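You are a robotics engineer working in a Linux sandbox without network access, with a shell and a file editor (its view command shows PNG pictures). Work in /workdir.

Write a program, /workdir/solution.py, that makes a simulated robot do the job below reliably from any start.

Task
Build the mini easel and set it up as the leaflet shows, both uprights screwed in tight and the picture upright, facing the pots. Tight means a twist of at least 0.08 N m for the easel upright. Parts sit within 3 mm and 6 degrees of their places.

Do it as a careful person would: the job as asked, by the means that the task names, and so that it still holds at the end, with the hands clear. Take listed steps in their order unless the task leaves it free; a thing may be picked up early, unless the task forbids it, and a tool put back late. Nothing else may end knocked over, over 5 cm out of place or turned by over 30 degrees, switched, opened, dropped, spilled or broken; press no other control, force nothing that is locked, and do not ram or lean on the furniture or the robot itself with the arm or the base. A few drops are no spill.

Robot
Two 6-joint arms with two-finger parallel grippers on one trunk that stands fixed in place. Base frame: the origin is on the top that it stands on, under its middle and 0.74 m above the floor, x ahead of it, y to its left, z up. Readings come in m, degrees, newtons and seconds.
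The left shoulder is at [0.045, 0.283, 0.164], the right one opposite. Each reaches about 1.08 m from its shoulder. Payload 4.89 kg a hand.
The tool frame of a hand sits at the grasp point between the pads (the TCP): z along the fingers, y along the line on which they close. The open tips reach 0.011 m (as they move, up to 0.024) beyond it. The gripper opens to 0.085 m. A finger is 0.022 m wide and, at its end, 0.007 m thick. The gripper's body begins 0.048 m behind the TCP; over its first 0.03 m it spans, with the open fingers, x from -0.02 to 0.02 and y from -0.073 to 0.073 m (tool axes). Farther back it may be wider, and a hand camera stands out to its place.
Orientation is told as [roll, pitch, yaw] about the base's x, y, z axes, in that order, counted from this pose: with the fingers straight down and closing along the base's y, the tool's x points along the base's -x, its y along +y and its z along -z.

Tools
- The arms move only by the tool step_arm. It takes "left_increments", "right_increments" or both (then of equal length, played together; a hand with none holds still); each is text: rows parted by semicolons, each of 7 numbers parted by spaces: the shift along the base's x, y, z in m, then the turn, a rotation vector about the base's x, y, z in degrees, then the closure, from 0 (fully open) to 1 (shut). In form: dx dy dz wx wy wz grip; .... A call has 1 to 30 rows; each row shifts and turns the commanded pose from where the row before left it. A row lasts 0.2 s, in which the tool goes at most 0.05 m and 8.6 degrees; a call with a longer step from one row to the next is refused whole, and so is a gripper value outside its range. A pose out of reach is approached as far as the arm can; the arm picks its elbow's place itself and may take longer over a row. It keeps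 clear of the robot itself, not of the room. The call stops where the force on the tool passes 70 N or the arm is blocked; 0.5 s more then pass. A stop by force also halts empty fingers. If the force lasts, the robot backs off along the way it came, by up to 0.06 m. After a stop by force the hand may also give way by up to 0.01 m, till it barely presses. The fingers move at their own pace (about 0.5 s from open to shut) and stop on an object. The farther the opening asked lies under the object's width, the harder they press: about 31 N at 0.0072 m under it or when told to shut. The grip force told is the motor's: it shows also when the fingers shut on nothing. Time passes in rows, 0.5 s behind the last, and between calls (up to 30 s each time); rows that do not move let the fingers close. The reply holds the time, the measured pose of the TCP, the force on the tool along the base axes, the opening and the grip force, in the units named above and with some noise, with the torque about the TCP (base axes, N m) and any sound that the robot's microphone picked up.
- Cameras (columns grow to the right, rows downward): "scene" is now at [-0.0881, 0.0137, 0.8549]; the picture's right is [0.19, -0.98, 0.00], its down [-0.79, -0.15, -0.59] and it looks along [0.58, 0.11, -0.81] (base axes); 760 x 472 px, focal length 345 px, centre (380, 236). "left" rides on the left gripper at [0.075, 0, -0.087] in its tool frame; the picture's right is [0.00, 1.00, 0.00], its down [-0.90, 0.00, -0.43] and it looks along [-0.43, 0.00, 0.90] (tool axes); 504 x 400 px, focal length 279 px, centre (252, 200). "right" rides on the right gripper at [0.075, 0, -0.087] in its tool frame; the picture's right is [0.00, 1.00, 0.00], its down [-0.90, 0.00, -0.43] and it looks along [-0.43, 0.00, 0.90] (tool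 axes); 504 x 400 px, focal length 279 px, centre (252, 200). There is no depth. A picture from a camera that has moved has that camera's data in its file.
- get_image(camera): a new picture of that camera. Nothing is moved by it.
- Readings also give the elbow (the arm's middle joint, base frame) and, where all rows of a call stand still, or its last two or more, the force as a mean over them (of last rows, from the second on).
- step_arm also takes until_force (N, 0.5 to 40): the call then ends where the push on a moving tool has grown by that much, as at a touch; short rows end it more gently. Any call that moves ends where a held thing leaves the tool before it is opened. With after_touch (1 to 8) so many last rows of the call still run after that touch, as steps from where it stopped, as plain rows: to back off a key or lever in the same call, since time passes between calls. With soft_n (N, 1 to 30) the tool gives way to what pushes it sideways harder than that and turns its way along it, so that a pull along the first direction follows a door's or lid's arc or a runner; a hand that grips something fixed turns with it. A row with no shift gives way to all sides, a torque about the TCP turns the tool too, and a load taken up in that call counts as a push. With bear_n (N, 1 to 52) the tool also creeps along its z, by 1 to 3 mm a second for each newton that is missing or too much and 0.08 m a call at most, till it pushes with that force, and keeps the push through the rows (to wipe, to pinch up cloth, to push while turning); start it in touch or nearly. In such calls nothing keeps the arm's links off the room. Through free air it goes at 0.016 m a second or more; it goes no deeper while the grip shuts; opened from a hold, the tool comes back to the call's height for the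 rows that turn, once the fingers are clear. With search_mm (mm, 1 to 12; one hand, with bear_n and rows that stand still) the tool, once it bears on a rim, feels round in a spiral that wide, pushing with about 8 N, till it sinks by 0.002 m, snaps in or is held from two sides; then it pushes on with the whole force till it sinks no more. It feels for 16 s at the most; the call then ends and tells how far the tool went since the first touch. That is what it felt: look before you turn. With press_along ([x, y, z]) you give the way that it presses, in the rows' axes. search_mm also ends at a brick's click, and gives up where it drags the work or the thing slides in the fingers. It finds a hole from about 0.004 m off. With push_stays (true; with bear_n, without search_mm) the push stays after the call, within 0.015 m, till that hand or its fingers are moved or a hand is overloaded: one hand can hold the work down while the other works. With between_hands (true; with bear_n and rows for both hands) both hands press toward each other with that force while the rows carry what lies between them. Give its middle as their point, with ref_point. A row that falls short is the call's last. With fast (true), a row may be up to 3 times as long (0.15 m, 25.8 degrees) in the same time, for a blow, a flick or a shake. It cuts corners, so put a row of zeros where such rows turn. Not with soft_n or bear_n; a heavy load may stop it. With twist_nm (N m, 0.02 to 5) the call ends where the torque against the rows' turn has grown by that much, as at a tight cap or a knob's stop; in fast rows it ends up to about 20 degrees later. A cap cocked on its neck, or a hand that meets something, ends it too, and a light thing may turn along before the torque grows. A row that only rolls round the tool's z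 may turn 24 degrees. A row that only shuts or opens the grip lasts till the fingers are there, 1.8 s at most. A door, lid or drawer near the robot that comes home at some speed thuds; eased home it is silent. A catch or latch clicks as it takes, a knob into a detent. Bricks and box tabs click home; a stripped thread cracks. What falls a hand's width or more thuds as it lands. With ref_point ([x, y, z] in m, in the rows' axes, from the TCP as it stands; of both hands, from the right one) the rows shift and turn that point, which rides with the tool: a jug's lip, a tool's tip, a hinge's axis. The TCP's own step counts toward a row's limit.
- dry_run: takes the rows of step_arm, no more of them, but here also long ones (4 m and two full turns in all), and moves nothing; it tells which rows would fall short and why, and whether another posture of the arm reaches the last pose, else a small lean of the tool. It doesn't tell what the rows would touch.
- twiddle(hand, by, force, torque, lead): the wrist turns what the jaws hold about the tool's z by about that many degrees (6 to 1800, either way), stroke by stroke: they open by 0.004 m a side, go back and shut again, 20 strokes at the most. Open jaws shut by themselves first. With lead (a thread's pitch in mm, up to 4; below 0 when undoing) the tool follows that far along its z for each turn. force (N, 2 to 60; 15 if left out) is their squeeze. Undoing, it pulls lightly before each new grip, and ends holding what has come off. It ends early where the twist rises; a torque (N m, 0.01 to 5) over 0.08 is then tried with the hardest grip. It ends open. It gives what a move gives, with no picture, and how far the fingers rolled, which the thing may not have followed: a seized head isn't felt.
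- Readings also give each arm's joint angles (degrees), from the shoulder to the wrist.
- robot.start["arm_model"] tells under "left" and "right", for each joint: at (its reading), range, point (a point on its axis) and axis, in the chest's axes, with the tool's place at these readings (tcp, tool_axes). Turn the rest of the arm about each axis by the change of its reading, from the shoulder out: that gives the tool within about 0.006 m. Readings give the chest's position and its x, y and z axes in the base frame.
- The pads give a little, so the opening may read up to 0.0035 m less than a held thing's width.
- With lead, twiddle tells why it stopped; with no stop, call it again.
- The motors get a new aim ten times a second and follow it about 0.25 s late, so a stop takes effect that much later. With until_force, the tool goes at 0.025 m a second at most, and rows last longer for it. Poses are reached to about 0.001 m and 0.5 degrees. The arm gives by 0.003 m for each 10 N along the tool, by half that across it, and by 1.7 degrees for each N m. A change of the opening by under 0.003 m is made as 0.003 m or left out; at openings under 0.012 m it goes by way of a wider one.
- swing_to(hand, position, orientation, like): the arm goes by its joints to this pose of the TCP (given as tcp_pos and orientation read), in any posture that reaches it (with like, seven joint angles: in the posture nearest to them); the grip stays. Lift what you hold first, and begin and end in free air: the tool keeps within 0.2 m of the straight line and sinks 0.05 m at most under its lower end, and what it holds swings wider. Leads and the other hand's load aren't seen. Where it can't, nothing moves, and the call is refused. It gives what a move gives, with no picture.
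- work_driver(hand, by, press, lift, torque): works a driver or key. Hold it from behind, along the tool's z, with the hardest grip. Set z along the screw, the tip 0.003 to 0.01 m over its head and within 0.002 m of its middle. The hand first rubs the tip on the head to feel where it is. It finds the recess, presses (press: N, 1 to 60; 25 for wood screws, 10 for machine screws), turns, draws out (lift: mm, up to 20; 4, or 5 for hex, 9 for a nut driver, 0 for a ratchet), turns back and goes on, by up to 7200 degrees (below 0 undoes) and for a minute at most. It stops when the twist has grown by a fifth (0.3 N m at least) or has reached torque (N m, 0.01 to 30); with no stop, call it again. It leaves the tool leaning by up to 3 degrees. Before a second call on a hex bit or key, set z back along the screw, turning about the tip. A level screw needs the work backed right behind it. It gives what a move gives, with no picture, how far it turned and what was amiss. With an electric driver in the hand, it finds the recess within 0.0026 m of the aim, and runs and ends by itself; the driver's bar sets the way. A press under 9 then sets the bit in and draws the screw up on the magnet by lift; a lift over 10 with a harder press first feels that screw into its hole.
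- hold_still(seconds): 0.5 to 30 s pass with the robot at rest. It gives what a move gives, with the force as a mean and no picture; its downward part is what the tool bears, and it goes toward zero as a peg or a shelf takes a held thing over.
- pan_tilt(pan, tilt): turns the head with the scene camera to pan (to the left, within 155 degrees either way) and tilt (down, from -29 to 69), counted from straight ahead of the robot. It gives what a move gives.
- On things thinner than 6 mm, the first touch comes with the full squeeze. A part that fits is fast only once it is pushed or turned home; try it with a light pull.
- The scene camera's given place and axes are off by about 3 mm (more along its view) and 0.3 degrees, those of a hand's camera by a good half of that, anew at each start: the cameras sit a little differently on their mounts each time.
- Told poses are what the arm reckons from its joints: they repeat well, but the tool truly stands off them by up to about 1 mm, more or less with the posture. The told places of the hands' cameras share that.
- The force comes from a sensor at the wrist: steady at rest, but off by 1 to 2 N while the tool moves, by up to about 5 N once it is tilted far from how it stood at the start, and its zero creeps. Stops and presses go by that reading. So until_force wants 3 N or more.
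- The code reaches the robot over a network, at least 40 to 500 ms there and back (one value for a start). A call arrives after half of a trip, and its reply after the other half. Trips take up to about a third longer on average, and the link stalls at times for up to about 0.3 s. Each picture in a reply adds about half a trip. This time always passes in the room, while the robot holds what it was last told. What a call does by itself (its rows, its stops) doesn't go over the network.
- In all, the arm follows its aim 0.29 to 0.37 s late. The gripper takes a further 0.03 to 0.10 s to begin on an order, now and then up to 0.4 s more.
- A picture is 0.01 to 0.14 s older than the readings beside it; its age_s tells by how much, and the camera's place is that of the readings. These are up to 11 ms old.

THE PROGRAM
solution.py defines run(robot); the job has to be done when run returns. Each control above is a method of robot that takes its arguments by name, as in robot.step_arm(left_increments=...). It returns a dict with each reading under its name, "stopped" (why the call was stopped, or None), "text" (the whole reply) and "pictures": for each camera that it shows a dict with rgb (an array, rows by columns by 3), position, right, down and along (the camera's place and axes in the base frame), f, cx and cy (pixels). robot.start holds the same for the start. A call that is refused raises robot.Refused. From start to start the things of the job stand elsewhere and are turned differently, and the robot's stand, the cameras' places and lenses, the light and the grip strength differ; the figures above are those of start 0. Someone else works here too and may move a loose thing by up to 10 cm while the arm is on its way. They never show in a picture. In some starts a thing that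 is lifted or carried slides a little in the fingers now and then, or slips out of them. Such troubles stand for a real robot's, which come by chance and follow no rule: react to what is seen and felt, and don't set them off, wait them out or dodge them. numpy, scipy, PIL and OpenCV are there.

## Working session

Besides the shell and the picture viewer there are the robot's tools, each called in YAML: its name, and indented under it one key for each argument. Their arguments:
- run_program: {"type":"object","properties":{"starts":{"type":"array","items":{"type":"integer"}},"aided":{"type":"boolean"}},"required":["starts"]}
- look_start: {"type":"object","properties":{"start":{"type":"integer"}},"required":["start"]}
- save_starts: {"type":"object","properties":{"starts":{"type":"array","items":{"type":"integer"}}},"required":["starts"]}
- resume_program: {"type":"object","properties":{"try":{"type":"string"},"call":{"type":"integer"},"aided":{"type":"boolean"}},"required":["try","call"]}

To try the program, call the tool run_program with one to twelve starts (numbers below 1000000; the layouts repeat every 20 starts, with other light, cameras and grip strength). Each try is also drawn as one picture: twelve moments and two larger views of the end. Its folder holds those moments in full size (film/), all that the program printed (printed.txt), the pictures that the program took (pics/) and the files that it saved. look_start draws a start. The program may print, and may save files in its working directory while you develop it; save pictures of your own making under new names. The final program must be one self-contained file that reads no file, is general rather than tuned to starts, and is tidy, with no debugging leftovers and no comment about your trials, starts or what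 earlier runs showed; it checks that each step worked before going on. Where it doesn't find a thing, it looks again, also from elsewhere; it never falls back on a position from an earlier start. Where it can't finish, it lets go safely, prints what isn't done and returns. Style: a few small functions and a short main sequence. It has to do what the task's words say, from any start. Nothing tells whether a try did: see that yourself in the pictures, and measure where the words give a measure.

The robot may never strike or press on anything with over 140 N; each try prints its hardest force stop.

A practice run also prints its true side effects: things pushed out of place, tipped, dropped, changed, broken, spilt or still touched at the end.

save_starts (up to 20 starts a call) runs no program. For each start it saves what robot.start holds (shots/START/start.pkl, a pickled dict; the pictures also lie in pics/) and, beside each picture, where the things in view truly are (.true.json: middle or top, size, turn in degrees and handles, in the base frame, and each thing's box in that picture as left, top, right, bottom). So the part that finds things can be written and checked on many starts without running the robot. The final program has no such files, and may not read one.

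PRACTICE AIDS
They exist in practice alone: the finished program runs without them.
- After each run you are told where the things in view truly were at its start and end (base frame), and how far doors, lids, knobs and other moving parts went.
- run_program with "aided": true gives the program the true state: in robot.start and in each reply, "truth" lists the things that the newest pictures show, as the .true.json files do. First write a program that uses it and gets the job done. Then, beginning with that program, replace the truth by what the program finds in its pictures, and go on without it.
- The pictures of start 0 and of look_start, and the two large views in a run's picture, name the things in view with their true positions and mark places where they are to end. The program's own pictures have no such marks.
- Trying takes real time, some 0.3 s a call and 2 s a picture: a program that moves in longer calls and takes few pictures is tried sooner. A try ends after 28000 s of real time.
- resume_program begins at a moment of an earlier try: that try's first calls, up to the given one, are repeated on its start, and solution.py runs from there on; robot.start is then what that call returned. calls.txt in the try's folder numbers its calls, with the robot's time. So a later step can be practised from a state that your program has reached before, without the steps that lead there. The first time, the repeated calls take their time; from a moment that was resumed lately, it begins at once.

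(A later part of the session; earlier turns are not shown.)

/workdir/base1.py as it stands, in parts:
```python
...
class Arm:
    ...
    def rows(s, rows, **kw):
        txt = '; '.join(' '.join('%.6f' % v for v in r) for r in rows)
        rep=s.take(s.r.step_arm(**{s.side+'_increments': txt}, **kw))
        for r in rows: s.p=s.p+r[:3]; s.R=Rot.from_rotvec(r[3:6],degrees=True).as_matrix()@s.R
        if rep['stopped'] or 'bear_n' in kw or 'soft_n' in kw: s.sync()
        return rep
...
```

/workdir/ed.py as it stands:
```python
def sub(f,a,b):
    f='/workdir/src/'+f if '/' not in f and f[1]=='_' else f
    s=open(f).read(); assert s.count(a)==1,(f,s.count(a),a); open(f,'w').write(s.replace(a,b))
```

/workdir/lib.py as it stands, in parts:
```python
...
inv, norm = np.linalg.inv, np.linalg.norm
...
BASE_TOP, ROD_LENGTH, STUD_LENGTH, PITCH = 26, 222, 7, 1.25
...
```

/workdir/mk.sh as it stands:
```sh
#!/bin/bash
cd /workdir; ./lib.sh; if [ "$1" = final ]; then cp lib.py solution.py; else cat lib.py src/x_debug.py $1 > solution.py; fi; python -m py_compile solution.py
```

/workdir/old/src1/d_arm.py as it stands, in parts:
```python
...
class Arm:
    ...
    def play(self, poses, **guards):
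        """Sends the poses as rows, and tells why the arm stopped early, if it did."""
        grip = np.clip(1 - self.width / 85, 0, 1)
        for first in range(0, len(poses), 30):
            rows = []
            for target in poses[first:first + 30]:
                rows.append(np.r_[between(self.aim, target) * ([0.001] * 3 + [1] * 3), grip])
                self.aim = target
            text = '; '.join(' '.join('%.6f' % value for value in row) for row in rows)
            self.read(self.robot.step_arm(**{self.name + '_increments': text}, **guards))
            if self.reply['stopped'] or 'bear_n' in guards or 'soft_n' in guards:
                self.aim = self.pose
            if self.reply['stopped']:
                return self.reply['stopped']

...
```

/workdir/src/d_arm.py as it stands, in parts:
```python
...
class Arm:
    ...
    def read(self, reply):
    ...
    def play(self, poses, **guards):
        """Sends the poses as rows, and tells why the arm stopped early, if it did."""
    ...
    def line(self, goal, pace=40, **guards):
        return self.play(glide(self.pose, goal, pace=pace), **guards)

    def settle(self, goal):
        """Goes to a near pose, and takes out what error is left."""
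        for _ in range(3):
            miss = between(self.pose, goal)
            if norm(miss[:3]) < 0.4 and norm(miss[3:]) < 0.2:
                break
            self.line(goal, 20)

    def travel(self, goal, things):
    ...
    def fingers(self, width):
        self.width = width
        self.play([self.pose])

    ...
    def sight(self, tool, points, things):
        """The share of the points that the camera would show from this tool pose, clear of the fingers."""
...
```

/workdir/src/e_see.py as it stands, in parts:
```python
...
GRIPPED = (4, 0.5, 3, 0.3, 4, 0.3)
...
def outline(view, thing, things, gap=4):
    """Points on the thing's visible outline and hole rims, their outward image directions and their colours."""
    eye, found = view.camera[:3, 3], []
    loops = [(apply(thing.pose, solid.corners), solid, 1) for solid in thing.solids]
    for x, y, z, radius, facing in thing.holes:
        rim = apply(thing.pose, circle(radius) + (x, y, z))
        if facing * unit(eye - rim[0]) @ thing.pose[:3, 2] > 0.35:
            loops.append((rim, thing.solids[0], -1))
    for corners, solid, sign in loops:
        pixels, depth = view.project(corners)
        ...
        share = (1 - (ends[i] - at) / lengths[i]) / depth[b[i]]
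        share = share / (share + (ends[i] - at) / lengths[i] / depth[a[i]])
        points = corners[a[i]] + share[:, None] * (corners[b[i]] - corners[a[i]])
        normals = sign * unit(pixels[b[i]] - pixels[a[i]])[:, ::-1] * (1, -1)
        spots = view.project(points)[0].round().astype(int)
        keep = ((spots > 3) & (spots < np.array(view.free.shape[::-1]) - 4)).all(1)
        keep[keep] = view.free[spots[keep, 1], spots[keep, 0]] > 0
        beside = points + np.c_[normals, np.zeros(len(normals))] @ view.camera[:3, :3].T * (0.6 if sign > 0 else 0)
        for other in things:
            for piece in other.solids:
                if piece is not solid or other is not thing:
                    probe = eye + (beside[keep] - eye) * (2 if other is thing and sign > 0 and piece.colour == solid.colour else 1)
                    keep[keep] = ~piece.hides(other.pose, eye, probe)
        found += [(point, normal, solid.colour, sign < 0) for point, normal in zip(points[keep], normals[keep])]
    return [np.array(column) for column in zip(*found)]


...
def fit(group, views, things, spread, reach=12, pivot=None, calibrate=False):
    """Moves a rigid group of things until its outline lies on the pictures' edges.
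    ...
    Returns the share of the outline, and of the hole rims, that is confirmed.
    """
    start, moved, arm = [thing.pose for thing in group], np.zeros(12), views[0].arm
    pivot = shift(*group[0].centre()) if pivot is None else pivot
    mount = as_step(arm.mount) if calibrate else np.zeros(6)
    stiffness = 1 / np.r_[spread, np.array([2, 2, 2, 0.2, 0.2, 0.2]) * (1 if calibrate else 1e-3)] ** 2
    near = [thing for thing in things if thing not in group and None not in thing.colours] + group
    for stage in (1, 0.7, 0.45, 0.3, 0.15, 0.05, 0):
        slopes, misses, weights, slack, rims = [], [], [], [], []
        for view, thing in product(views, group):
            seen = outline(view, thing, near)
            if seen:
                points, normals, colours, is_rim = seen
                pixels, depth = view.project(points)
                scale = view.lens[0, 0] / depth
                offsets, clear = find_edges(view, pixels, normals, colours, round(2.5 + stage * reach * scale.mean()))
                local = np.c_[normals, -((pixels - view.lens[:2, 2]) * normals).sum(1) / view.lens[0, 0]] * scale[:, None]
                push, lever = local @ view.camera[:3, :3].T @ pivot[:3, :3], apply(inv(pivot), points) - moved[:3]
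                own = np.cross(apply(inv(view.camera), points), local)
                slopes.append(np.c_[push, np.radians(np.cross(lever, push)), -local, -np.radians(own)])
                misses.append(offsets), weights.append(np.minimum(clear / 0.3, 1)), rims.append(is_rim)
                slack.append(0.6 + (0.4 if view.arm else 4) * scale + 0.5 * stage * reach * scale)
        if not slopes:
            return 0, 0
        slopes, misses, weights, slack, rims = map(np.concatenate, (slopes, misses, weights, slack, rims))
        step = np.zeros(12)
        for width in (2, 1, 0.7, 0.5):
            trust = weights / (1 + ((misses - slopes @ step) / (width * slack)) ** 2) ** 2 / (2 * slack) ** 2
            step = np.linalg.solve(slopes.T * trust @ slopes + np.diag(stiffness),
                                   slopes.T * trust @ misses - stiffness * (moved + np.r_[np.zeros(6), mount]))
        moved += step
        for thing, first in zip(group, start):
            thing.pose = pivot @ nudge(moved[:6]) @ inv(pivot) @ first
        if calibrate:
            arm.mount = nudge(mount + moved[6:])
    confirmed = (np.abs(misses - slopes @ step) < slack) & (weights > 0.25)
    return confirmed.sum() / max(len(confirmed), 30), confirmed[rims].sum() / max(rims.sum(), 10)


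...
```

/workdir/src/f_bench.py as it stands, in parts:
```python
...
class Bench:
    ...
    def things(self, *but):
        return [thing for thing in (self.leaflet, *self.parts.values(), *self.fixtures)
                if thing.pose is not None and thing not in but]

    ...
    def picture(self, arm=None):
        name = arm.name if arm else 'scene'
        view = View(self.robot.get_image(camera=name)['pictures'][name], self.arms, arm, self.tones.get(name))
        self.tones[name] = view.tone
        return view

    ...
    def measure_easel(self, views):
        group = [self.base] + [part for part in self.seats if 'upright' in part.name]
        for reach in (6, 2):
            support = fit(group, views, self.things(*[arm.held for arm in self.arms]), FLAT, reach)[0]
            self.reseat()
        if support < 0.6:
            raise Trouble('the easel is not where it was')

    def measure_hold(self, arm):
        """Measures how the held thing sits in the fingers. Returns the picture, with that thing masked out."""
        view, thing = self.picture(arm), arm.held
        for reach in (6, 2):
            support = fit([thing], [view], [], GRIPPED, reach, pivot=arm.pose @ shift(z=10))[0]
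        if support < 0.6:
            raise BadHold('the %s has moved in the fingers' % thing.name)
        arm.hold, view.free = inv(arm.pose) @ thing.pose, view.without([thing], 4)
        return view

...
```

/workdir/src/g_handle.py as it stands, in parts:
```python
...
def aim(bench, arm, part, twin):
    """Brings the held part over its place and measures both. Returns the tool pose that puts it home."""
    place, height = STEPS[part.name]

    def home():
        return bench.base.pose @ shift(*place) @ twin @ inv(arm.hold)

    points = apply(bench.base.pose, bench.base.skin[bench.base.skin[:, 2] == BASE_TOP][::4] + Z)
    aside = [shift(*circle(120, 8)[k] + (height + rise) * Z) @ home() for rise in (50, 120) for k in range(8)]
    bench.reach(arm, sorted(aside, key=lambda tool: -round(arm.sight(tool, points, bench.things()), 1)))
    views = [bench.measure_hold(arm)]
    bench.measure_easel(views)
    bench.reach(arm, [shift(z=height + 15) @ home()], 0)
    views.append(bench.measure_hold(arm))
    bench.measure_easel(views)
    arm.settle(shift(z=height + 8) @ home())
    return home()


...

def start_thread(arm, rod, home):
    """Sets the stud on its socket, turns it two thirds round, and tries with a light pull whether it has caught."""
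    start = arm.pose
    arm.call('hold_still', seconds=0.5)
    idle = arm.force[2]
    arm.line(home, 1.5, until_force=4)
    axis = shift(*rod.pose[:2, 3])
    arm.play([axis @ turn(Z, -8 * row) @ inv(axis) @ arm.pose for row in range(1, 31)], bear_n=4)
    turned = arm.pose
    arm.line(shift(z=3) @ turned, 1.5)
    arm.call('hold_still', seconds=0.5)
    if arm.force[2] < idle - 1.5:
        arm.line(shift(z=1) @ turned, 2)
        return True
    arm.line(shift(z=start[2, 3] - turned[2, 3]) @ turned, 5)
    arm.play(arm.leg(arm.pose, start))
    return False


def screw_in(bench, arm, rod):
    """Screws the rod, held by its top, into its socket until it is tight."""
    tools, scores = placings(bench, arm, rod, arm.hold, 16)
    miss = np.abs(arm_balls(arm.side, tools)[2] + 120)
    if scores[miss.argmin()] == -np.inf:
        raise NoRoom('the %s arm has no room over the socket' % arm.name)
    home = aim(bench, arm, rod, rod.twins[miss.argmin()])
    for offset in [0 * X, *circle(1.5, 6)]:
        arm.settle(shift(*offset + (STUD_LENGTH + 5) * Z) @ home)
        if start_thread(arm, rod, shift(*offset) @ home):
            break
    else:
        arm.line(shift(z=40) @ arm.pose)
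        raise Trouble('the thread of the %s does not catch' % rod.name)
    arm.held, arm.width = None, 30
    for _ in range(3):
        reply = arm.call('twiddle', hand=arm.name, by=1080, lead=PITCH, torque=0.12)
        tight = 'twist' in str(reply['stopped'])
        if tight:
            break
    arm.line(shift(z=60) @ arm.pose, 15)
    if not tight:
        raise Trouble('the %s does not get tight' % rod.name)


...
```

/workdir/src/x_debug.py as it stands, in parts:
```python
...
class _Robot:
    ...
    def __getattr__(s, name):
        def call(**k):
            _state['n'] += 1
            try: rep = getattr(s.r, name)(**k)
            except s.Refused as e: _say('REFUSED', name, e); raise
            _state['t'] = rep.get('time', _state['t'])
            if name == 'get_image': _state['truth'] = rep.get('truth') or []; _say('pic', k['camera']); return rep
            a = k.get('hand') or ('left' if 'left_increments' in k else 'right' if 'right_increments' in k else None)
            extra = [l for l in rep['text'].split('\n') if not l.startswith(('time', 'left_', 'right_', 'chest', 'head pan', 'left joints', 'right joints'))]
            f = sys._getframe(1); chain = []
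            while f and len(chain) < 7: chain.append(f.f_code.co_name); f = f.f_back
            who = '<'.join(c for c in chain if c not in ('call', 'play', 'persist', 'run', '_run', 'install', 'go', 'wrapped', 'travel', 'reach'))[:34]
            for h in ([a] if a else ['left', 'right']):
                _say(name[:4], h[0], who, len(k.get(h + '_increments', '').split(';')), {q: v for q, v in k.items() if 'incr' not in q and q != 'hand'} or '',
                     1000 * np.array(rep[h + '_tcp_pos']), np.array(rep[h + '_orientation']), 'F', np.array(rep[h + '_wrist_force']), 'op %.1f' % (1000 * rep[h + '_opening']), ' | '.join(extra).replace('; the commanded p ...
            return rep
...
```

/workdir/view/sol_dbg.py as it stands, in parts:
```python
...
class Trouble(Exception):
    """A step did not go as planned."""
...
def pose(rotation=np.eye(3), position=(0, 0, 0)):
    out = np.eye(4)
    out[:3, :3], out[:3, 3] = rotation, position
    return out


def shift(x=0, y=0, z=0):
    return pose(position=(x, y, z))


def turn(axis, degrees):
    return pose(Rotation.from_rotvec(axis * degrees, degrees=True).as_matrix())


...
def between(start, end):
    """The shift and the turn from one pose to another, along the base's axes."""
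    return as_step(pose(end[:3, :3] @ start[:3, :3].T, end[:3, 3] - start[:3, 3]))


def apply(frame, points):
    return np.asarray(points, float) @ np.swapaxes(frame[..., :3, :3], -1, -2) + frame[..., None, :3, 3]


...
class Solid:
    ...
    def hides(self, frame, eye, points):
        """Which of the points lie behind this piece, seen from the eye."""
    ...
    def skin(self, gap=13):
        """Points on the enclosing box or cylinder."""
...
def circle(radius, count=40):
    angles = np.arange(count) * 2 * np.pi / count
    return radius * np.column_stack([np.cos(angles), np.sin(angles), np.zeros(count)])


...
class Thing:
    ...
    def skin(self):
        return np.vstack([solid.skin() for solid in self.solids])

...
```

```bash
cd /workdir && head -85 runs/017_start13/printed.txt | cut -c1-200 | sed 's/  */ /g'
```

```text
[]
s [504.1 81.2 246.1] [ 0.3 0.5 -144. ] F [0.1 0. 5. ] M [0.04 0.07 0.01] J [ 23.6 8.2 96.2 104.9 90.3 -120.4]
 [('base', [0.452, 0.034, 0.013], -99.0, 0), ('upright', [0.505, 0.082, 0.138], -120.0, 0)]
up0 [504.1 81.3 246.1] [ 0.3 0.5 -143.9] F [ 0.4 -0.1 0.3] M [ 0.06 0.06 -0.01] J [ 23.6 8.2 96.2 104.9 90.3 -120.3]
 [('base', [0.452, 0.034, 0.013], -99.0, 0), ('upright', [0.505, 0.082, 0.138], -120.0, 0)]
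up1 [504.1 81.2 246.1] [ 0.3 0.5 -143.9] F [ 0.2 -0.1 0.2] M [ 0.06 0.02 -0.01] J [ 23.6 8.2 96.2 104.9 90.3 -120.3]
up2 [503.9 81.2 246.4] [ 0.3 0.5 -143.9] F [-0.4 -0.5 0.2] M [ 0.06 0.02 -0.03] J [ 23.6 8.2 96.2 104.8 90.3 -120.3]
up3 [503.8 81.4 247.9] [ 0.3 0.6 -143.9] F [-0.3 -0.5 -0.1] M [ 0.07 0. -0.02] J [ 23.6 8.1 96. 104.7 90.4 -120.3]
 [('base', [0.453, 0.035, 0.014], -99.0, 1), ('upright', [0.505, 0.082, 0.14], -120.0, 0)]
up4 [503.9 81.7 248.7] [ 0.3 0.6 -143.9] F [-0.6 -0.4 -0.2] M [ 0.04 -0.07 -0.02] J [ 23.6 8. 96. 104.6 90.4 -120.3]
up5 [503.9 81.8 250. ] [ 0.3 0.6 -143.9] F [-0.1 -0.2 0.2] M [ 0.05 0. -0.03] J [ 23.6 8. 95.8 104.4 90.4 -120.3]
up6 [503.9 81.8 250.3] [ 0.3 0.6 -143.9] F [-0.4 0. 0.3] M [ 0.02 -0.03 -0.02] J [ 23.6 8. 95.8 104.3 90.4 -120.3]
 [('base', [0.455, 0.038, 0.016], -99.0, 1), ('upright', [0.506, 0.083, 0.142], -120.0, 1)]
up7 [503.7 81.7 251.8] [ 0.3 0.6 -143.9] F [-0.5 -0.2 -0.2] M [ 0.03 -0.06 -0.03] J [ 23.6 7.9 95.6 104.1 90.4 -120.3]
up8 [503.9 81.9 252.6] [ 0.3 0.6 -143.9] F [-0.1 -0.2 0. ] M [ 0.04 0. -0.03] J [ 23.6 7.9 95.6 104. 90.4 -120.3]
up9 [503.6 81.8 254. ] [ 0.3 0.6 -143.9] F [-0.4 -0.4 -0.3] M [ 0.06 -0.02 -0.03] J [ 23.6 7.9 95.4 103.8 90.4 -120.3]
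 [('base', [0.458, 0.04, 0.018], -99.0, 2), ('upright', [0.507, 0.084, 0.146], -120.0, 2)]
time: 167.0
left_tcp_pos: [0.5036, 0.0818, 0.254]
left_orientation: [0.3, 0.6, -143.9]
left_wrist_force: [-0.4, -0.4, -0.3]
left_mean force: [-0.37, -0.35, -0.27]
left_moment: [0.06, -0.02, -0.03]
left_opening: 0.016
left_gripper_force: 27.3
left_joint angles: [23.6, 7.9, 0.0, 95.4, 103.8, 90.4, -120.3]
left_elbow: [0.1109, 0.39, 0.5849]
right_tcp_pos: [0.5414, -0.3297, 0.3789]
right_orientation: [-0.3, 12.0, -0.5]
right_wrist_force: [0.1, -0.5, 0.7]
right_mean force: [0.36, -0.55, 0.67]
right_moment: [0.06, -0.01, -0.02]
right_opening: 0.0396
right_gripper_force: 0.1
right_joint angles: [-4.6, 4.8, 0.0, 78.0, 70.9, 91.2, -4.1]
right_elbow: [0.096, -0.4161, 0.5879]
left joints allow a turn about the tool's z of: [50.0, -290.0]
chest position: [-0.0001, -0.0, 0.1639]
chest axes: [[1.0, 0.0, -0.0001], [0.0, 1.0, 0.0], [0.0001, 0.0, 1.0]]
head pan, tilt: [2.5, 51.8]
rx [ 541.4 -329.7 378.9] [-0.3 12. -0.5] F [ 0.4 -0.7 0.6] M [ 0.08 0.02 -0.02] J [-4.6 4.8 78. 70.9 91.2 -4.1]
rx [ 541.4 -329.7 378.9] [-0.3 12. -0.5] F [ 0.1 -0.3 0.8] M [ 0.03 -0.02 -0.01] J [-4.6 4.8 78. 70.9 91.2 -4.1]
rx [ 541.4 -329.7 378.9] [-0.3 12. -0.5] F [ 0.5 -0.5 0.8] M [ 0.05 0.03 -0.02] J [-4.6 4.8 78. 70.9 91.2 -4.1]
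rx [ 541.4 -329.8 378.8] [ 0.2 12. -0.4] F [ 0.1 -0.6 0.1] M [ 0.07 0. -0.02] J [-4.9 4.8 78. 70.8 90.8 -4.4]
rx [ 541.5 -329.8 378.8] [ 0.2 12. -0.4] F [ 0.1 -0.3 0.3] M [ 0.03 -0.01 -0.01] J [-4.9 4.8 78. 70.8 90.8 -4.4]
rx [ 541.5 -329.8 378.8] [ 0.2 12. -0.4] F [-0.1 -0.8 0. ] M [ 0.09 -0.02 -0.02] J [-4.9 4.8 78. 70.8 90.8 -4.4]
rx [ 541.4 -329.8 378.8] [ 0.2 12. -0.4] F [ 0.3 -0.7 0.1] M [ 0.09 0.03 -0.02] J [-4.9 4.8 78. 70.8 90.8 -4.4]
rx [ 541.5 -329.8 378.8] [ 0.2 12. -0.4] F [ 0. -0.8 -0.2] M [ 0.09 -0.01 -0.02] J [-4.9 4.8 78. 70.8 90.8 -4.4]
rx [ 541.4 -329.8 378.8] [ 0.7 12.1 -0.3] F [-0.2 -0.4 0.5] M [ 0.05 -0.06 -0.02] J [-5.1 4.8 78. 70.7 90.3 -4.7]
rx [ 541.5 -329.8 378.7] [ 0.7 12.1 -0.3] F [ 0.3 -0.4 0.3] M [ 0.05 0.02 -0.01] J [-5.1 4.8 78. 70.7 90.3 -4.7]
rx [ 541.5 -329.8 378.7] [ 0.7 12.1 -0.3] F [ 0. -0.6 0.4] M [ 0.08 -0.01 -0.02] J [-5.1 4.8 78. 70.7 90.3 -4.7]
rx [ 541.5 -329.8 378.8] [ 0.7 12.1 -0.3] F [ 0.4 -0.3 0.5] M [ 0.03 0.03 -0.01] J [-5.1 4.8 78. 70.7 90.3 -4.7]
-rx [ 541.5 -329.8 378.8] [ 0.7 12.1 -0.3] F [ 0.4 -0.6 0.7] M [ 0.08 0.03 -0.02] J [-5.1 4.8 78. 70.7 90.3 -4.7]
-rx [ 541.5 -329.8 378.8] [ 0.7 12.1 -0.3] F [ 0.3 -0.5 0.4] M [ 0.06 0.03 -0.02] J [-5.1 4.8 78. 70.7 90.3 -4.7]
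-rx [ 541.5 -329.8 378.8] [ 0.7 12.1 -0.3] F [ 0.1 -0.7 0.4] M [ 0.08 -0.02 -0.03] J [-5.1 4.8 78. 70.7 90.3 -4.7]
-rx [ 541.5 -329.8 378.8] [ 0.7 12.1 -0.3] F [-0.1 -0.4 0.5] M [ 0.05 -0.03 -0.02] J [-5.1 4.8 78. 70.7 90.3 -4.7]
-rx [ 541.5 -329.8 378.8] [ 0.7 12.1 -0.3] F [ 0.3 -0.5 0.5] M [ 0.05 0.03 -0.01] J [-5.1 4.8 78. 70.7 90.3 -4.7]
-rx [ 541.6 -329.8 378.7] [ 0.2 12. -0.4] F [ 0.7 -0.3 0.3] M [ 0.02 0.09 -0.01] J [-4.9 4.8 78. 70.8 90.8 -4.4]
-rx [ 541.5 -329.8 378.7] [ 0.2 12. -0.4] F [ 0.6 -0.5 0.2] M [ 0.05 0.07 -0.02] J [-4.9 4.8 78. 70.8 90.8 -4.4]
-rx [ 541.5 -329.8 378.7] [ 0.2 12. -0.4] F [ 0.3 -0.3 0.5] M [ 0.02 0.02 -0.01] J [-4.9 4.8 78. 70.8 90.8 -4.4]
x [ 541.5 -329.8 378.7] [ 0.2 12. -0.4] F [ 0.6 -0.4 0.4] M [ 0.04 0.07 -0.02] J [-4.9 4.8 78. 70.8 90.8 -4.4]
x [ 541.5 -329.8 378.7] [ 0.2 12. -0.4] F [ 0.5 -0.4 0. ] M [ 0.05 0.07 -0.02] J [-4.9 4.8 78. 70.8 90.8 -4.4]
x [ 542.7 -329.8 378.8] [ 0.2 12.1 -0.4] F [ 0.1 -0.1 -0.2] M [-0.01 0.02 -0.01] J [-4.9 5. 77.9 70.8 90.8 -4.4]
x [ 542.7 -329.8 378.8] [ 0.2 12. -0.4] F [ 0.4 -0.4 0.1] M [ 0.03 0.05 -0.01] J [-4.9 5. 77.9 70.8 90.8 -4.4]
x [ 542.7 -329.8 378.8] [ 0.2 12. -0.4] F [ 0.5 -0.3 -0.6] M [ 0.01 0.07 -0.01] J [-4.9 5. 77.9 70.8 90.8 -4.4]
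x [ 543.7 -329.9 378.8] [ 0.2 12.1 -0.4] F [-0.3 -0.3 0.2] M [ 0.01 -0.05 -0.02] J [-4.8 5.1 77.7 70.8 90.8 -4.4]
x [ 543.7 -329.9 378.8] [ 0.2 12. -0.4] F [-0.1 -0.6 0.2] M [ 0.07 -0.04 -0.02] J [-4.8 5.1 77.7 70.8 90.8 -4.4]
x [ 543.7 -329.9 378.8] [ 0.2 12. -0.4] F [-0.1 -0.3 0.2] M [ 0.02 -0.02 -0.02] J [-4.8 5.1 77.7 70.8 90.8 -4.4]
x [ 543.7 -329.9 378.8] [ 0.2 12. -0.4] F [-0.4 -0.3 0.4] M [ 0.02 -0.08 -0.01] J [-4.8 5.1 77.7 70.8 90.8 -4.4]
x [ 544.6 -329.5 378.7] [ 0.2 12.1 -0.4] F [-0.3 -1. 0.4] M [ 0.11 -0.07 -0.03] J [-4.8 5.3 77.6 70.8 90.8 -4.4]
-x [ 544.6 -329.5 378.7] [ 0.2 12. -0.4] F [ 0.1 -0.6 0.2] M [ 0.07 -0.01 -0.01] J [-4.8 5.3 77.6 70.8 90.8 -4.4]
-x [ 543.6 -329.6 378.6] [ 0.2 12. -0.4] F [ 0.4 -0.3 0.4] M [ 0.03 0.03 -0.01] J [-4.8 5.1 77.7 70.8 90.8 -4.4]
-x [ 543.6 -329.6 378.6] [ 0.2 12.1 -0.4] F [ 0.6 -0.5 0.1] M [ 0.05 0.07 -0.02] J [-4.8 5.1 77.7 70.8 90.8 -4.4]
-x [ 543.6 -329.6 378.6] [ 0.2 12. -0.4] F [ 0.4 -0.6 0.2] M [ 0.06 0.02 -0.02] J [-4.8 5.1 77.7 70.8 90.8 -4.4]
-x [ 542.8 -329.6 379.3] [ 0.2 12. -0.4] F [-0.3 -0.5 0.3] M [ 0.05 -0.06 -0.01] J [-4.8 5. 77.7 70.7 90.8 -4.4]
-x [ 542.9 -329.5 379.1] [ 0.2 12.1 -0.4] F [-0.1 -0.3 0.1] M [ 0.03 -0.03 -0.01] J [-4.8 5. 77.7 70.8 90.8 -4.4]
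-x [ 541.9 -329.6 379. ] [ 0.2 12. -0.4] F [ 0.2 -0.4 0. ] M [ 0.03 0.02 -0.01] J [-4.9 4.9 77.9 70.8 90.8 -4.4]
-x [ 542. -329.6 379. ] [ 0.2 12.1 -0.4] F [ 0.2 -0.2 -0.1] M [ 0.01 0.01 -0.01] J [-4.9 4.9 77.9 70.8 90.8 -4.4]
-z [ 542.1 -329.8 377.8] [ 0.2 12.1 -0.4] F [-0.3 0.2 -0.2] M [-0.05 -0.06 0.01] J [-4.9 4.9 78.1 70.9 90.8 -4.4]
-z [ 542.1 -329.7 376.8] [ 0.2 12.1 -0.4] F [-0.1 -0.4 0.5] M [ 0.04 -0.02 -0.02] J [-4.9 4.9 78.2 71.1 90.8 -4.4]
-z [ 542.1 -329.9 375.9] [ 0.2 12.1 -0.4] F [ 0.2 -0.3 0. ] M [ 0.03 0.02 -0.01] J [-4.9 4.9 78.4 71.3 90.8 -4.4]
-z [ 542.2 -329.7 374.5] [ 0.2 12.1 -0.4] F [ 0.3 0.2 -0.1] M [-0.05 0.03 0. ] J [-4.9 4.9 78.6 71.4 90.8 -4.4]
-z [ 542.1 -329.7 373.6] [ 0.2 12.1 -0.4] F [ 0.6 -0.1 0.1] M [0. 0.06 0. ] J [-4.9 4.8 78.7 71.5 90.8 -4.4]
-z [ 542. -329.7 372.7] [ 0.2 12.1 -0.4] F [ 0.3 -0.5 0.1] M [ 0.05 0.04 -0.01] J [-4.9 4.8 78.9 71.7 90.8 -4.4]
-z [ 542.2 -329.7 371.9] [ 0.2 12.1 -0.4] F [ 0.7 -0.9 0.1] M [ 0.12 0.09 -0.03] J [-4.9 4.8 79.1 71.8 90.8 -4.4]
```

```bash
cd /workdir && python3 ov.py 16.13:160 16.13:52:upr 16.13:54:upr 16.0:52:upr 16.0:54:upr 16.4:42:upr -z && cp view/a.png view/b.png && python3 ov.py 16.13:160 16.13:137
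```

```text
(no output)
```

View /workdir/view/b.png

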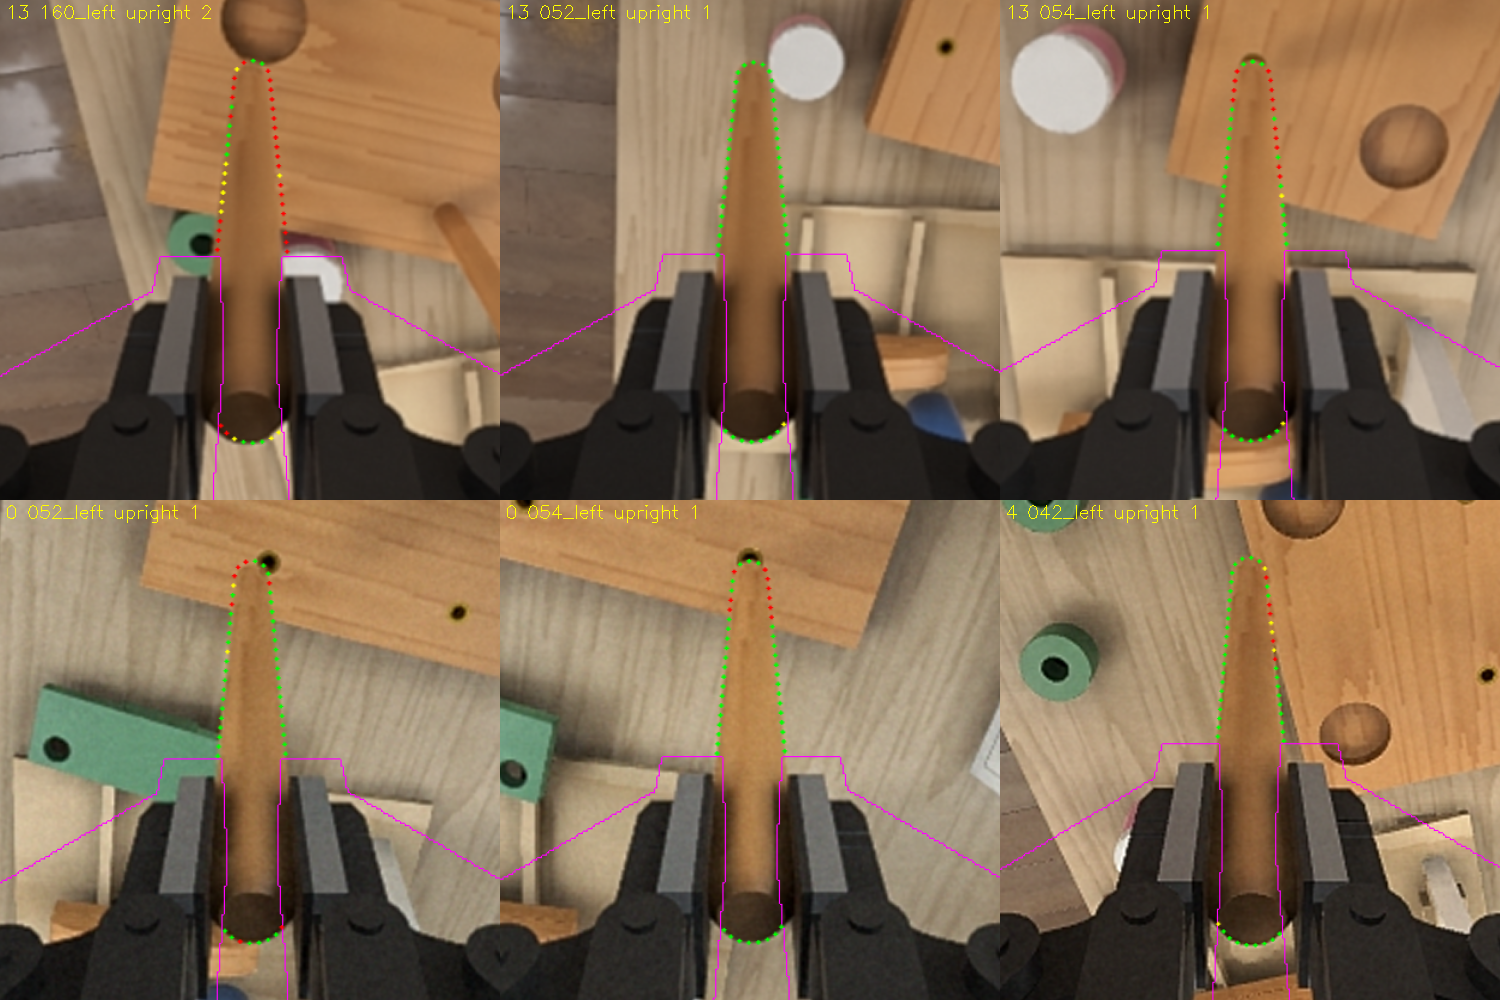

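```bash
cd /workdir
python3 - <<'E'
from ed import sub
sub('d_arm.py','''        """Goes to a near pose, and takes out what error is left."""
        for _ in range(3):
            miss = between(self.pose, goal)
            if norm(miss[:3]) < 0.4 and norm(miss[3:]) < 0.2:
                break
            self.line(goal, 20)
''','''        """Comes down on a near pose in slow moves, for the arm ignores very small corrections."""
        if self.pose[2, 3] < goal[2, 3] + 6:
            self.line(shift(z=7) @ goal, 10)
        self.line(shift(z=3) @ goal, 2.5)
        self.line(goal, 2)
''')
sub('e_see.py','''    """Points on the thing's visible outline and hole rims, their outward image directions and their colours."""''',
'''    """Points on the thing's visible outline and hole rims.

    Each comes with its outward image direction, its colour, whether it is on a rim and whether its own colour lies behind it.
    """''')
sub('e_see.py','''        for other in things:
            for piece in other.solids:
                if piece is not solid or other is not thing:
                    probe = eye + (beside[keep] - eye) * (2 if other is thing and sign > 0 and piece.colour == solid.colour else 1)
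                    keep[keep] = ~piece.hides(other.pose, eye, probe)
        found += [(point, normal, solid.colour, sign < 0) for point, normal in zip(points[keep], normals[keep])]
''','''        faint = np.zeros(len(points), bool)
        for other in things:
            for piece in other.solids:
                if piece is not solid or other is not thing:
                    keep &= ~piece.hides(other.pose, eye, beside)
                    if sign > 0 and piece.colour == solid.colour:
                        behind = piece.hides(other.pose, eye, eye + 10 * (beside - eye))
                        keep &= ~behind | (other is not thing)
                        faint |= behind
        found += [(points[i], normals[i], solid.colour, sign < 0, faint[i]) for i in np.flatnonzero(keep)]
''')
sub('e_see.py','''        slopes, misses, weights, slack, rims = [], [], [], [], []
''','''        rows = []
''')
sub('e_see.py','points, normals, colours, is_rim = seen','points, normals, colours, rims, faint = seen')
sub('e_see.py','''                slopes.append(np.c_[push, np.radians(np.cross(lever, push)), -local, -np.radians(own)])
                misses.append(offsets), weights.append(np.minimum(clear / 0.3, 1)), rims.append(is_rim)
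                slack.append(0.6 + (0.4 if view.arm else 4) * scale + 0.5 * stage * reach * scale)
        if not slopes:
            return 0, 0
        slopes, misses, weights, slack, rims = map(np.concatenate, (slopes, misses, weights, slack, rims))
''','''                slopes = np.c_[push, np.radians(np.cross(lever, push)), -local, -np.radians(own)]
                slack = 0.6 + (0.4 if view.arm else 4) * scale + 0.5 * stage * reach * scale
                rows.append((slopes, offsets, np.minimum(clear / 0.3, 1), slack, rims, faint))
        if not rows:
            return 0, 0
        slopes, misses, weights, slack, rims, faint = map(np.concatenate, zip(*rows))
''')
sub('e_see.py','''            trust = weights / (1''','''            trust = weights * (1 - 0.6 * faint) / (1''')
sub('e_see.py','confirmed.sum() / max(len(confirmed), 30),','confirmed.sum() / max((confirmed | ~faint).sum(), 25),')
sub('f_bench.py','''    def measure_hold(self, arm):
        """Measures how the held thing sits in the fingers. Returns the picture, with that thing masked out."""
        view, thing = self.picture(arm), arm.held
        for reach in (6, 2):
            support = fit([thing], [view], [], GRIPPED, reach, pivot=arm.pose @ shift(z=10))[0]
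''','''    def measure_hold(self, arm, again=False):
        """Measures how the held thing sits in the fingers. Returns the picture, with that thing masked out."""
        view, thing, pivot = self.picture(arm), arm.held, arm.pose @ shift(z=10)
        support = fit([thing], [view], self.things(), np.array(GRIPPED) / 8, 2, pivot)[0] if again else 0
        for reach in (6, 2) if support < 0.8 else ():
            support = fit([thing], [view], self.things(), GRIPPED, reach, pivot)[0]
''')
sub('g_handle.py','''    points = apply(bench.base.pose, bench.base.skin[bench.base.skin[:, 2] == BASE_TOP][::4] + Z)
    aside = [shift(*circle(120, 8)[k] + (height + rise) * Z) @ home() for rise in (50, 120) for k in range(8)]
    bench.reach(arm, sorted(aside, key=lambda tool: -round(arm.sight(tool, points, bench.things()), 1)))
''','''    def blur(tool):
        """How badly the base shows from there, and how much of the part has the base behind it."""
        base, eye = bench.base, (tool @ arm.eye)[:3, 3]
        behind = base.solids[0].hides(base.pose, eye, eye + 10 * (apply(tool @ arm.hold, part.skin) - eye))
        top = apply(base.pose, base.skin[base.skin[:, 2] == BASE_TOP][::4] + Z)
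        return round(behind.mean() - arm.sight(tool, top, bench.things()), 1)

    aside = [shift(*step + (height + rise) * Z) @ home() for rise in (50, 120) for step in (*circle(110, 8), *circle(170, 8))]
    bench.reach(arm, sorted(aside, key=blur))
''')
sub('g_handle.py','''    bench.reach(arm, [shift(z=height + 15) @ home()], 0)
    views.append(bench.measure_hold(arm))
    bench.measure_easel(views)
    arm.settle(shift(z=height + 8) @ home())
''','''    bench.reach(arm, [shift(z=height + 16) @ home()], 0)
    views.append(bench.measure_hold(arm, again=True))
    bench.measure_easel(views)
''')
s=open('src/g_handle.py').read()
a=s.index('def start_thread'); b=s.index('def screw_in')
s=s[:a]+'''def touch(arm, home):
    """Sets the stud down from over this pose, and returns the height at which the tool comes to rest."""
    arm.settle(shift(z=STUD_LENGTH + 4) @ home)
    arm.line(home, 1.5, until_force=4)
    arm.play([arm.pose] * 4, bear_n=4)
    return arm.pose[2, 3]


def find_socket(bench, arm, home):
    """Feels for the socket, into which the stud sinks deeper than on the wood beside it."""
    surface = touch(arm, shift(*-10 * bench.base.pose[:3, 1]) @ home)
    for offset in [0 * X, *circle(1.5, 5), *circle(3, 8)]:
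        arm.line(shift(z=9) @ arm.pose, 10)
        if touch(arm, shift(*offset) @ home) < surface - 0.8:
            return True
    arm.line(shift(z=40) @ arm.pose, 10)
    return False


'''+s[b:]
open('src/g_handle.py','w').write(s)
sub('g_handle.py','''    for offset in [0 * X, *circle(1.5, 6)]:
        arm.settle(shift(*offset + (STUD_LENGTH + 5) * Z) @ home)
        if start_thread(arm, rod, shift(*offset) @ home):
            break
    else:
        arm.line(shift(z=40) @ arm.pose)
        raise Trouble('the thread of the %s does not catch' % rod.name)
''','''    if not find_socket(bench, arm, home):
        raise Trouble('the %s does not find its socket' % rod.name)
    arm.play([arm.pose @ turn(Z, 8 * row) for row in range(1, 31)], bear_n=4)
''')
sub('x_debug.py',"            for h in ([a] if a else ['left', 'right']):","            extra = [l for l in extra if not l.startswith('stopped in row')] + (['STOP ' + rep['stopped'][:60]] if rep.get('stopped') else [])\n            for h in ([a] if a else ['left', 'right']):")
sub('x_debug.py',"'step', ", "'step', ") if False else None
E
./mk.sh
```

```text
(no output)
```

run_program:
  starts: [4,0,13]
  aided: true

```text
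start 4: the program ran to its end; ended at 855 s after 289 calls; force stops 0; side effects: none; picture: runs/018_start4/film.png
truly, at the start (base frame, m): easel base middle [0.444, 0.006, 0.013], turned 90.0 degrees; spacer collar middle [0.652, -0.008, 0.012], turned -45.0 degrees; spacer collar middle [0.621, -0.107, 0.012], turned 179.0 degrees; canvas ledge middle [0.515, -0.277, 0.035], turned -180.0 degrees; posy study canvas middle [0.444, 0.294, 0.074], turned 92.0 degrees; canvas clamp middle [0.695, 0.411, 0.011], turned 105.0 degrees; arched crest rail middle [0.587, 0.296, 0.037], turned -178.0 degrees; rinsing beaker middle [0.515, 0.368, 0.037], turned -117.0 degrees; paint tub middle [0.635, 0.128, 0.023], turned 67.0 degrees; easel upright middle [0.516, -0.391, 0.025], turned 90.0 degrees; easel upright middle [0.516, -0.343, 0.025], turned 90.0 degrees; canvas rest board middle [0.552, 0.298, 0.013], turned 92.0 degrees; upright rest board middle [0.515, -0.29, 0.013], turned 90.0 degrees; mini easel leaflet middle [0.213, -0.017, 0.133], turned 96.0 degrees
truly, at the end (base frame, m): easel base middle [0.441, 0.007, 0.013], turned 89.0 degrees; spacer collar middle [0.397, 0.062, 0.038], turned -99.0 degrees; spacer collar middle [0.396, -0.047, 0.038], turned -82.0 degrees; canvas ledge middle [0.405, 0.007, 0.066], turned 89.0 degrees; posy study canvas middle [0.415, 0.007, 0.137], turned 89.0 degrees; canvas clamp middle [0.408, 0.007, 0.204], turned 89.0 degrees; arched crest rail middle [0.396, 0.007, 0.252], turned 89.0 degrees; rinsing beaker middle [0.481, -0.068, 0.044], turned 76.0 degrees; paint tub middle [0.482, 0.083, 0.039], turned -52.0 degrees; easel upright middle [0.397, 0.063, 0.134], turned 112.0 degrees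; easel upright middle [0.396, -0.047, 0.134], turned 99.0 degrees; canvas rest board middle [0.552, 0.298, 0.013], turned 92.0 degrees; upright rest board middle [0.515, -0.29, 0.013], turned 90.0 degrees
calls 289 time 855.3 cpu 35

start 0: the program ran to its end; ended at 560 s after 166 calls; force stops 0; side effects: te collar1 is still touched; pressed on socket bar with the arm or base; picture: runs/018_start0/film.png
truly, at the start (base frame, m): easel base middle [0.508, 0.068, 0.013], turned -1.0 degrees; spacer collar middle [0.568, -0.069, 0.018], turned 71.0 degrees; spacer collar middle [0.506, -0.41, 0.012], turned 162.0 degrees; canvas ledge middle [0.506, -0.183, 0.035], turned 177.0 degrees; posy study canvas middle [0.432, 0.369, 0.074], turned 96.0 degrees; canvas clamp middle [0.606, 0.249, 0.015], turned -1.0 degrees; arched crest rail middle [0.574, 0.381, 0.037], turned -174.0 degrees; rinsing beaker middle [0.51, 0.458, 0.037], turned 96.0 degrees; paint tub middle [0.319, 0.494, 0.023], turned -36.0 degrees; easel upright middle [0.5, -0.297, 0.025], turned 87.0 degrees; easel upright middle [0.503, -0.249, 0.025], turned 87.0 degrees; mini easel leaflet middle [0.202, 0.144, 0.133], turned 96.0 degrees; upright rest board middle [0.505, -0.196, 0.013], turned 87.0 degrees; canvas rest board middle [0.539, 0.381, 0.013], turned 96.0 degrees
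truly, at the end (base frame, m): easel base middle [0.508, 0.072, 0.013], turned -2.0 degrees; spacer collar middle [0.568, -0.069, 0.018], turned 71.0 degrees; spacer collar middle [0.546, -0.33, 0.356], turned 146.0 degrees; canvas ledge middle [0.506, -0.183, 0.035], turned 177.0 degrees; posy study canvas middle [0.432, 0.369, 0.074], turned 96.0 degrees; canvas clamp middle [0.606, 0.249, 0.015], turned -1.0 degrees; arched crest rail middle [0.574, 0.381, 0.037], turned -174.0 degrees; rinsing beaker middle [0.51, 0.458, 0.037], turned 96.0 degrees; paint tub middle [0.319, 0.494, 0.023], turned -36.0 degrees; easel upright middle [0.564, 0.115, 0.134], turned 129.0 degrees; easel upright middle [0.454, 0.118, 0.134], turned 128.0 degrees; canvas rest board middle [0.539, 0.381, 0.013], turned 96.0 degrees; upright rest board middle [0.506, -0.196, 0.013], turned 87.0 degrees
install: the right arm did not get there (stopped in row 18 (right hand): the arm was blocked (upper arm on something outside); the commanded pose is now the measured one)
install: the right arm did not get there (stopped in row 21 (right hand): the arm was blocked (upper arm on something outside); the commanded pose is now the measured one)
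install: the right arm did not get there (stopped in row 21 (right hand): the arm was blocked; the commanded pose is now the measured one)
install: the right arm did not get there (stopped in row 30 (right hand): the arm was blocked (upper arm on something outside); the commanded pose is now the measured one)
install: the right arm did not get there (stopped in row 29 (right hand): the arm was blocked (upper arm on something outside); the commanded pose is now the measured one)
Not done: collar 1, collar 2, ledge, canvas, clamp, crest, beaker, tub
calls 166 time 560.1 cpu 23

start 13: the program ran to its end; ended at 1084 s after 470 calls; force stops 0; side effects: none; picture: runs/018_start13/film.png
truly, at the start (base frame, m): easel base middle [0.452, 0.034, 0.013], turned -99.0 degrees; spacer collar middle [0.621, 0.019, 0.012], turned 158.0 degrees; spacer collar middle [0.386, -0.208, 0.021], turned 76.0 degrees; canvas ledge middle [0.523, -0.283, 0.035], turned -169.0 degrees; posy study canvas middle [0.383, 0.313, 0.074], turned 94.0 degrees; canvas clamp middle [0.516, 0.505, 0.009], turned -77.0 degrees; arched crest rail middle [0.526, 0.32, 0.037], turned -176.0 degrees; rinsing beaker middle [0.447, 0.385, 0.037], turned -89.0 degrees; paint tub middle [0.592, 0.096, 0.023], turned -120.0 degrees; easel upright middle [0.546, -0.395, 0.025], turned 101.0 degrees; easel upright middle [0.537, -0.348, 0.025], turned 101.0 degrees; upright rest board middle [0.526, -0.296, 0.013], turned 101.0 degrees; canvas rest board middle [0.491, 0.321, 0.013], turned 94.0 degrees
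truly, at the end (base frame, m): easel base middle [0.451, 0.032, 0.013], turned -97.0 degrees; spacer collar middle [0.489, -0.028, 0.038], turned 180.0 degrees; spacer collar middle [0.501, 0.081, 0.038], turned 18.0 degrees; canvas ledge middle [0.487, 0.028, 0.066], turned -97.0 degrees; posy study canvas middle [0.383, 0.313, 0.074], turned 94.0 degrees; canvas clamp middle [0.516, 0.505, 0.009], turned -77.0 degrees; arched crest rail middle [0.526, 0.32, 0.037], turned -176.0 degrees; rinsing beaker middle [0.447, 0.385, 0.037], turned -89.0 degrees; paint tub middle [0.592, 0.096, 0.023], turned -120.0 degrees; easel upright middle [0.489, -0.028, 0.134], turned 106.0 degrees; easel upright middle [0.502, 0.082, 0.134], turned 133.0 degrees; upright rest board middle [0.526, -0.295, 0.013], turned 101.0 degrees; canvas rest board middle [0.491, 0.321, 0.013], turned 94.0 degrees
install: the canvas is not where it was
install: the canvas is nowhere to be seen
install: the canvas is nowhere to be seen
install: the canvas is nowhere to be seen
install: the canvas is nowhere to be seen
Not done: canvas, clamp, crest, beaker, tub
calls 470 time 1084.0 cpu 122
```

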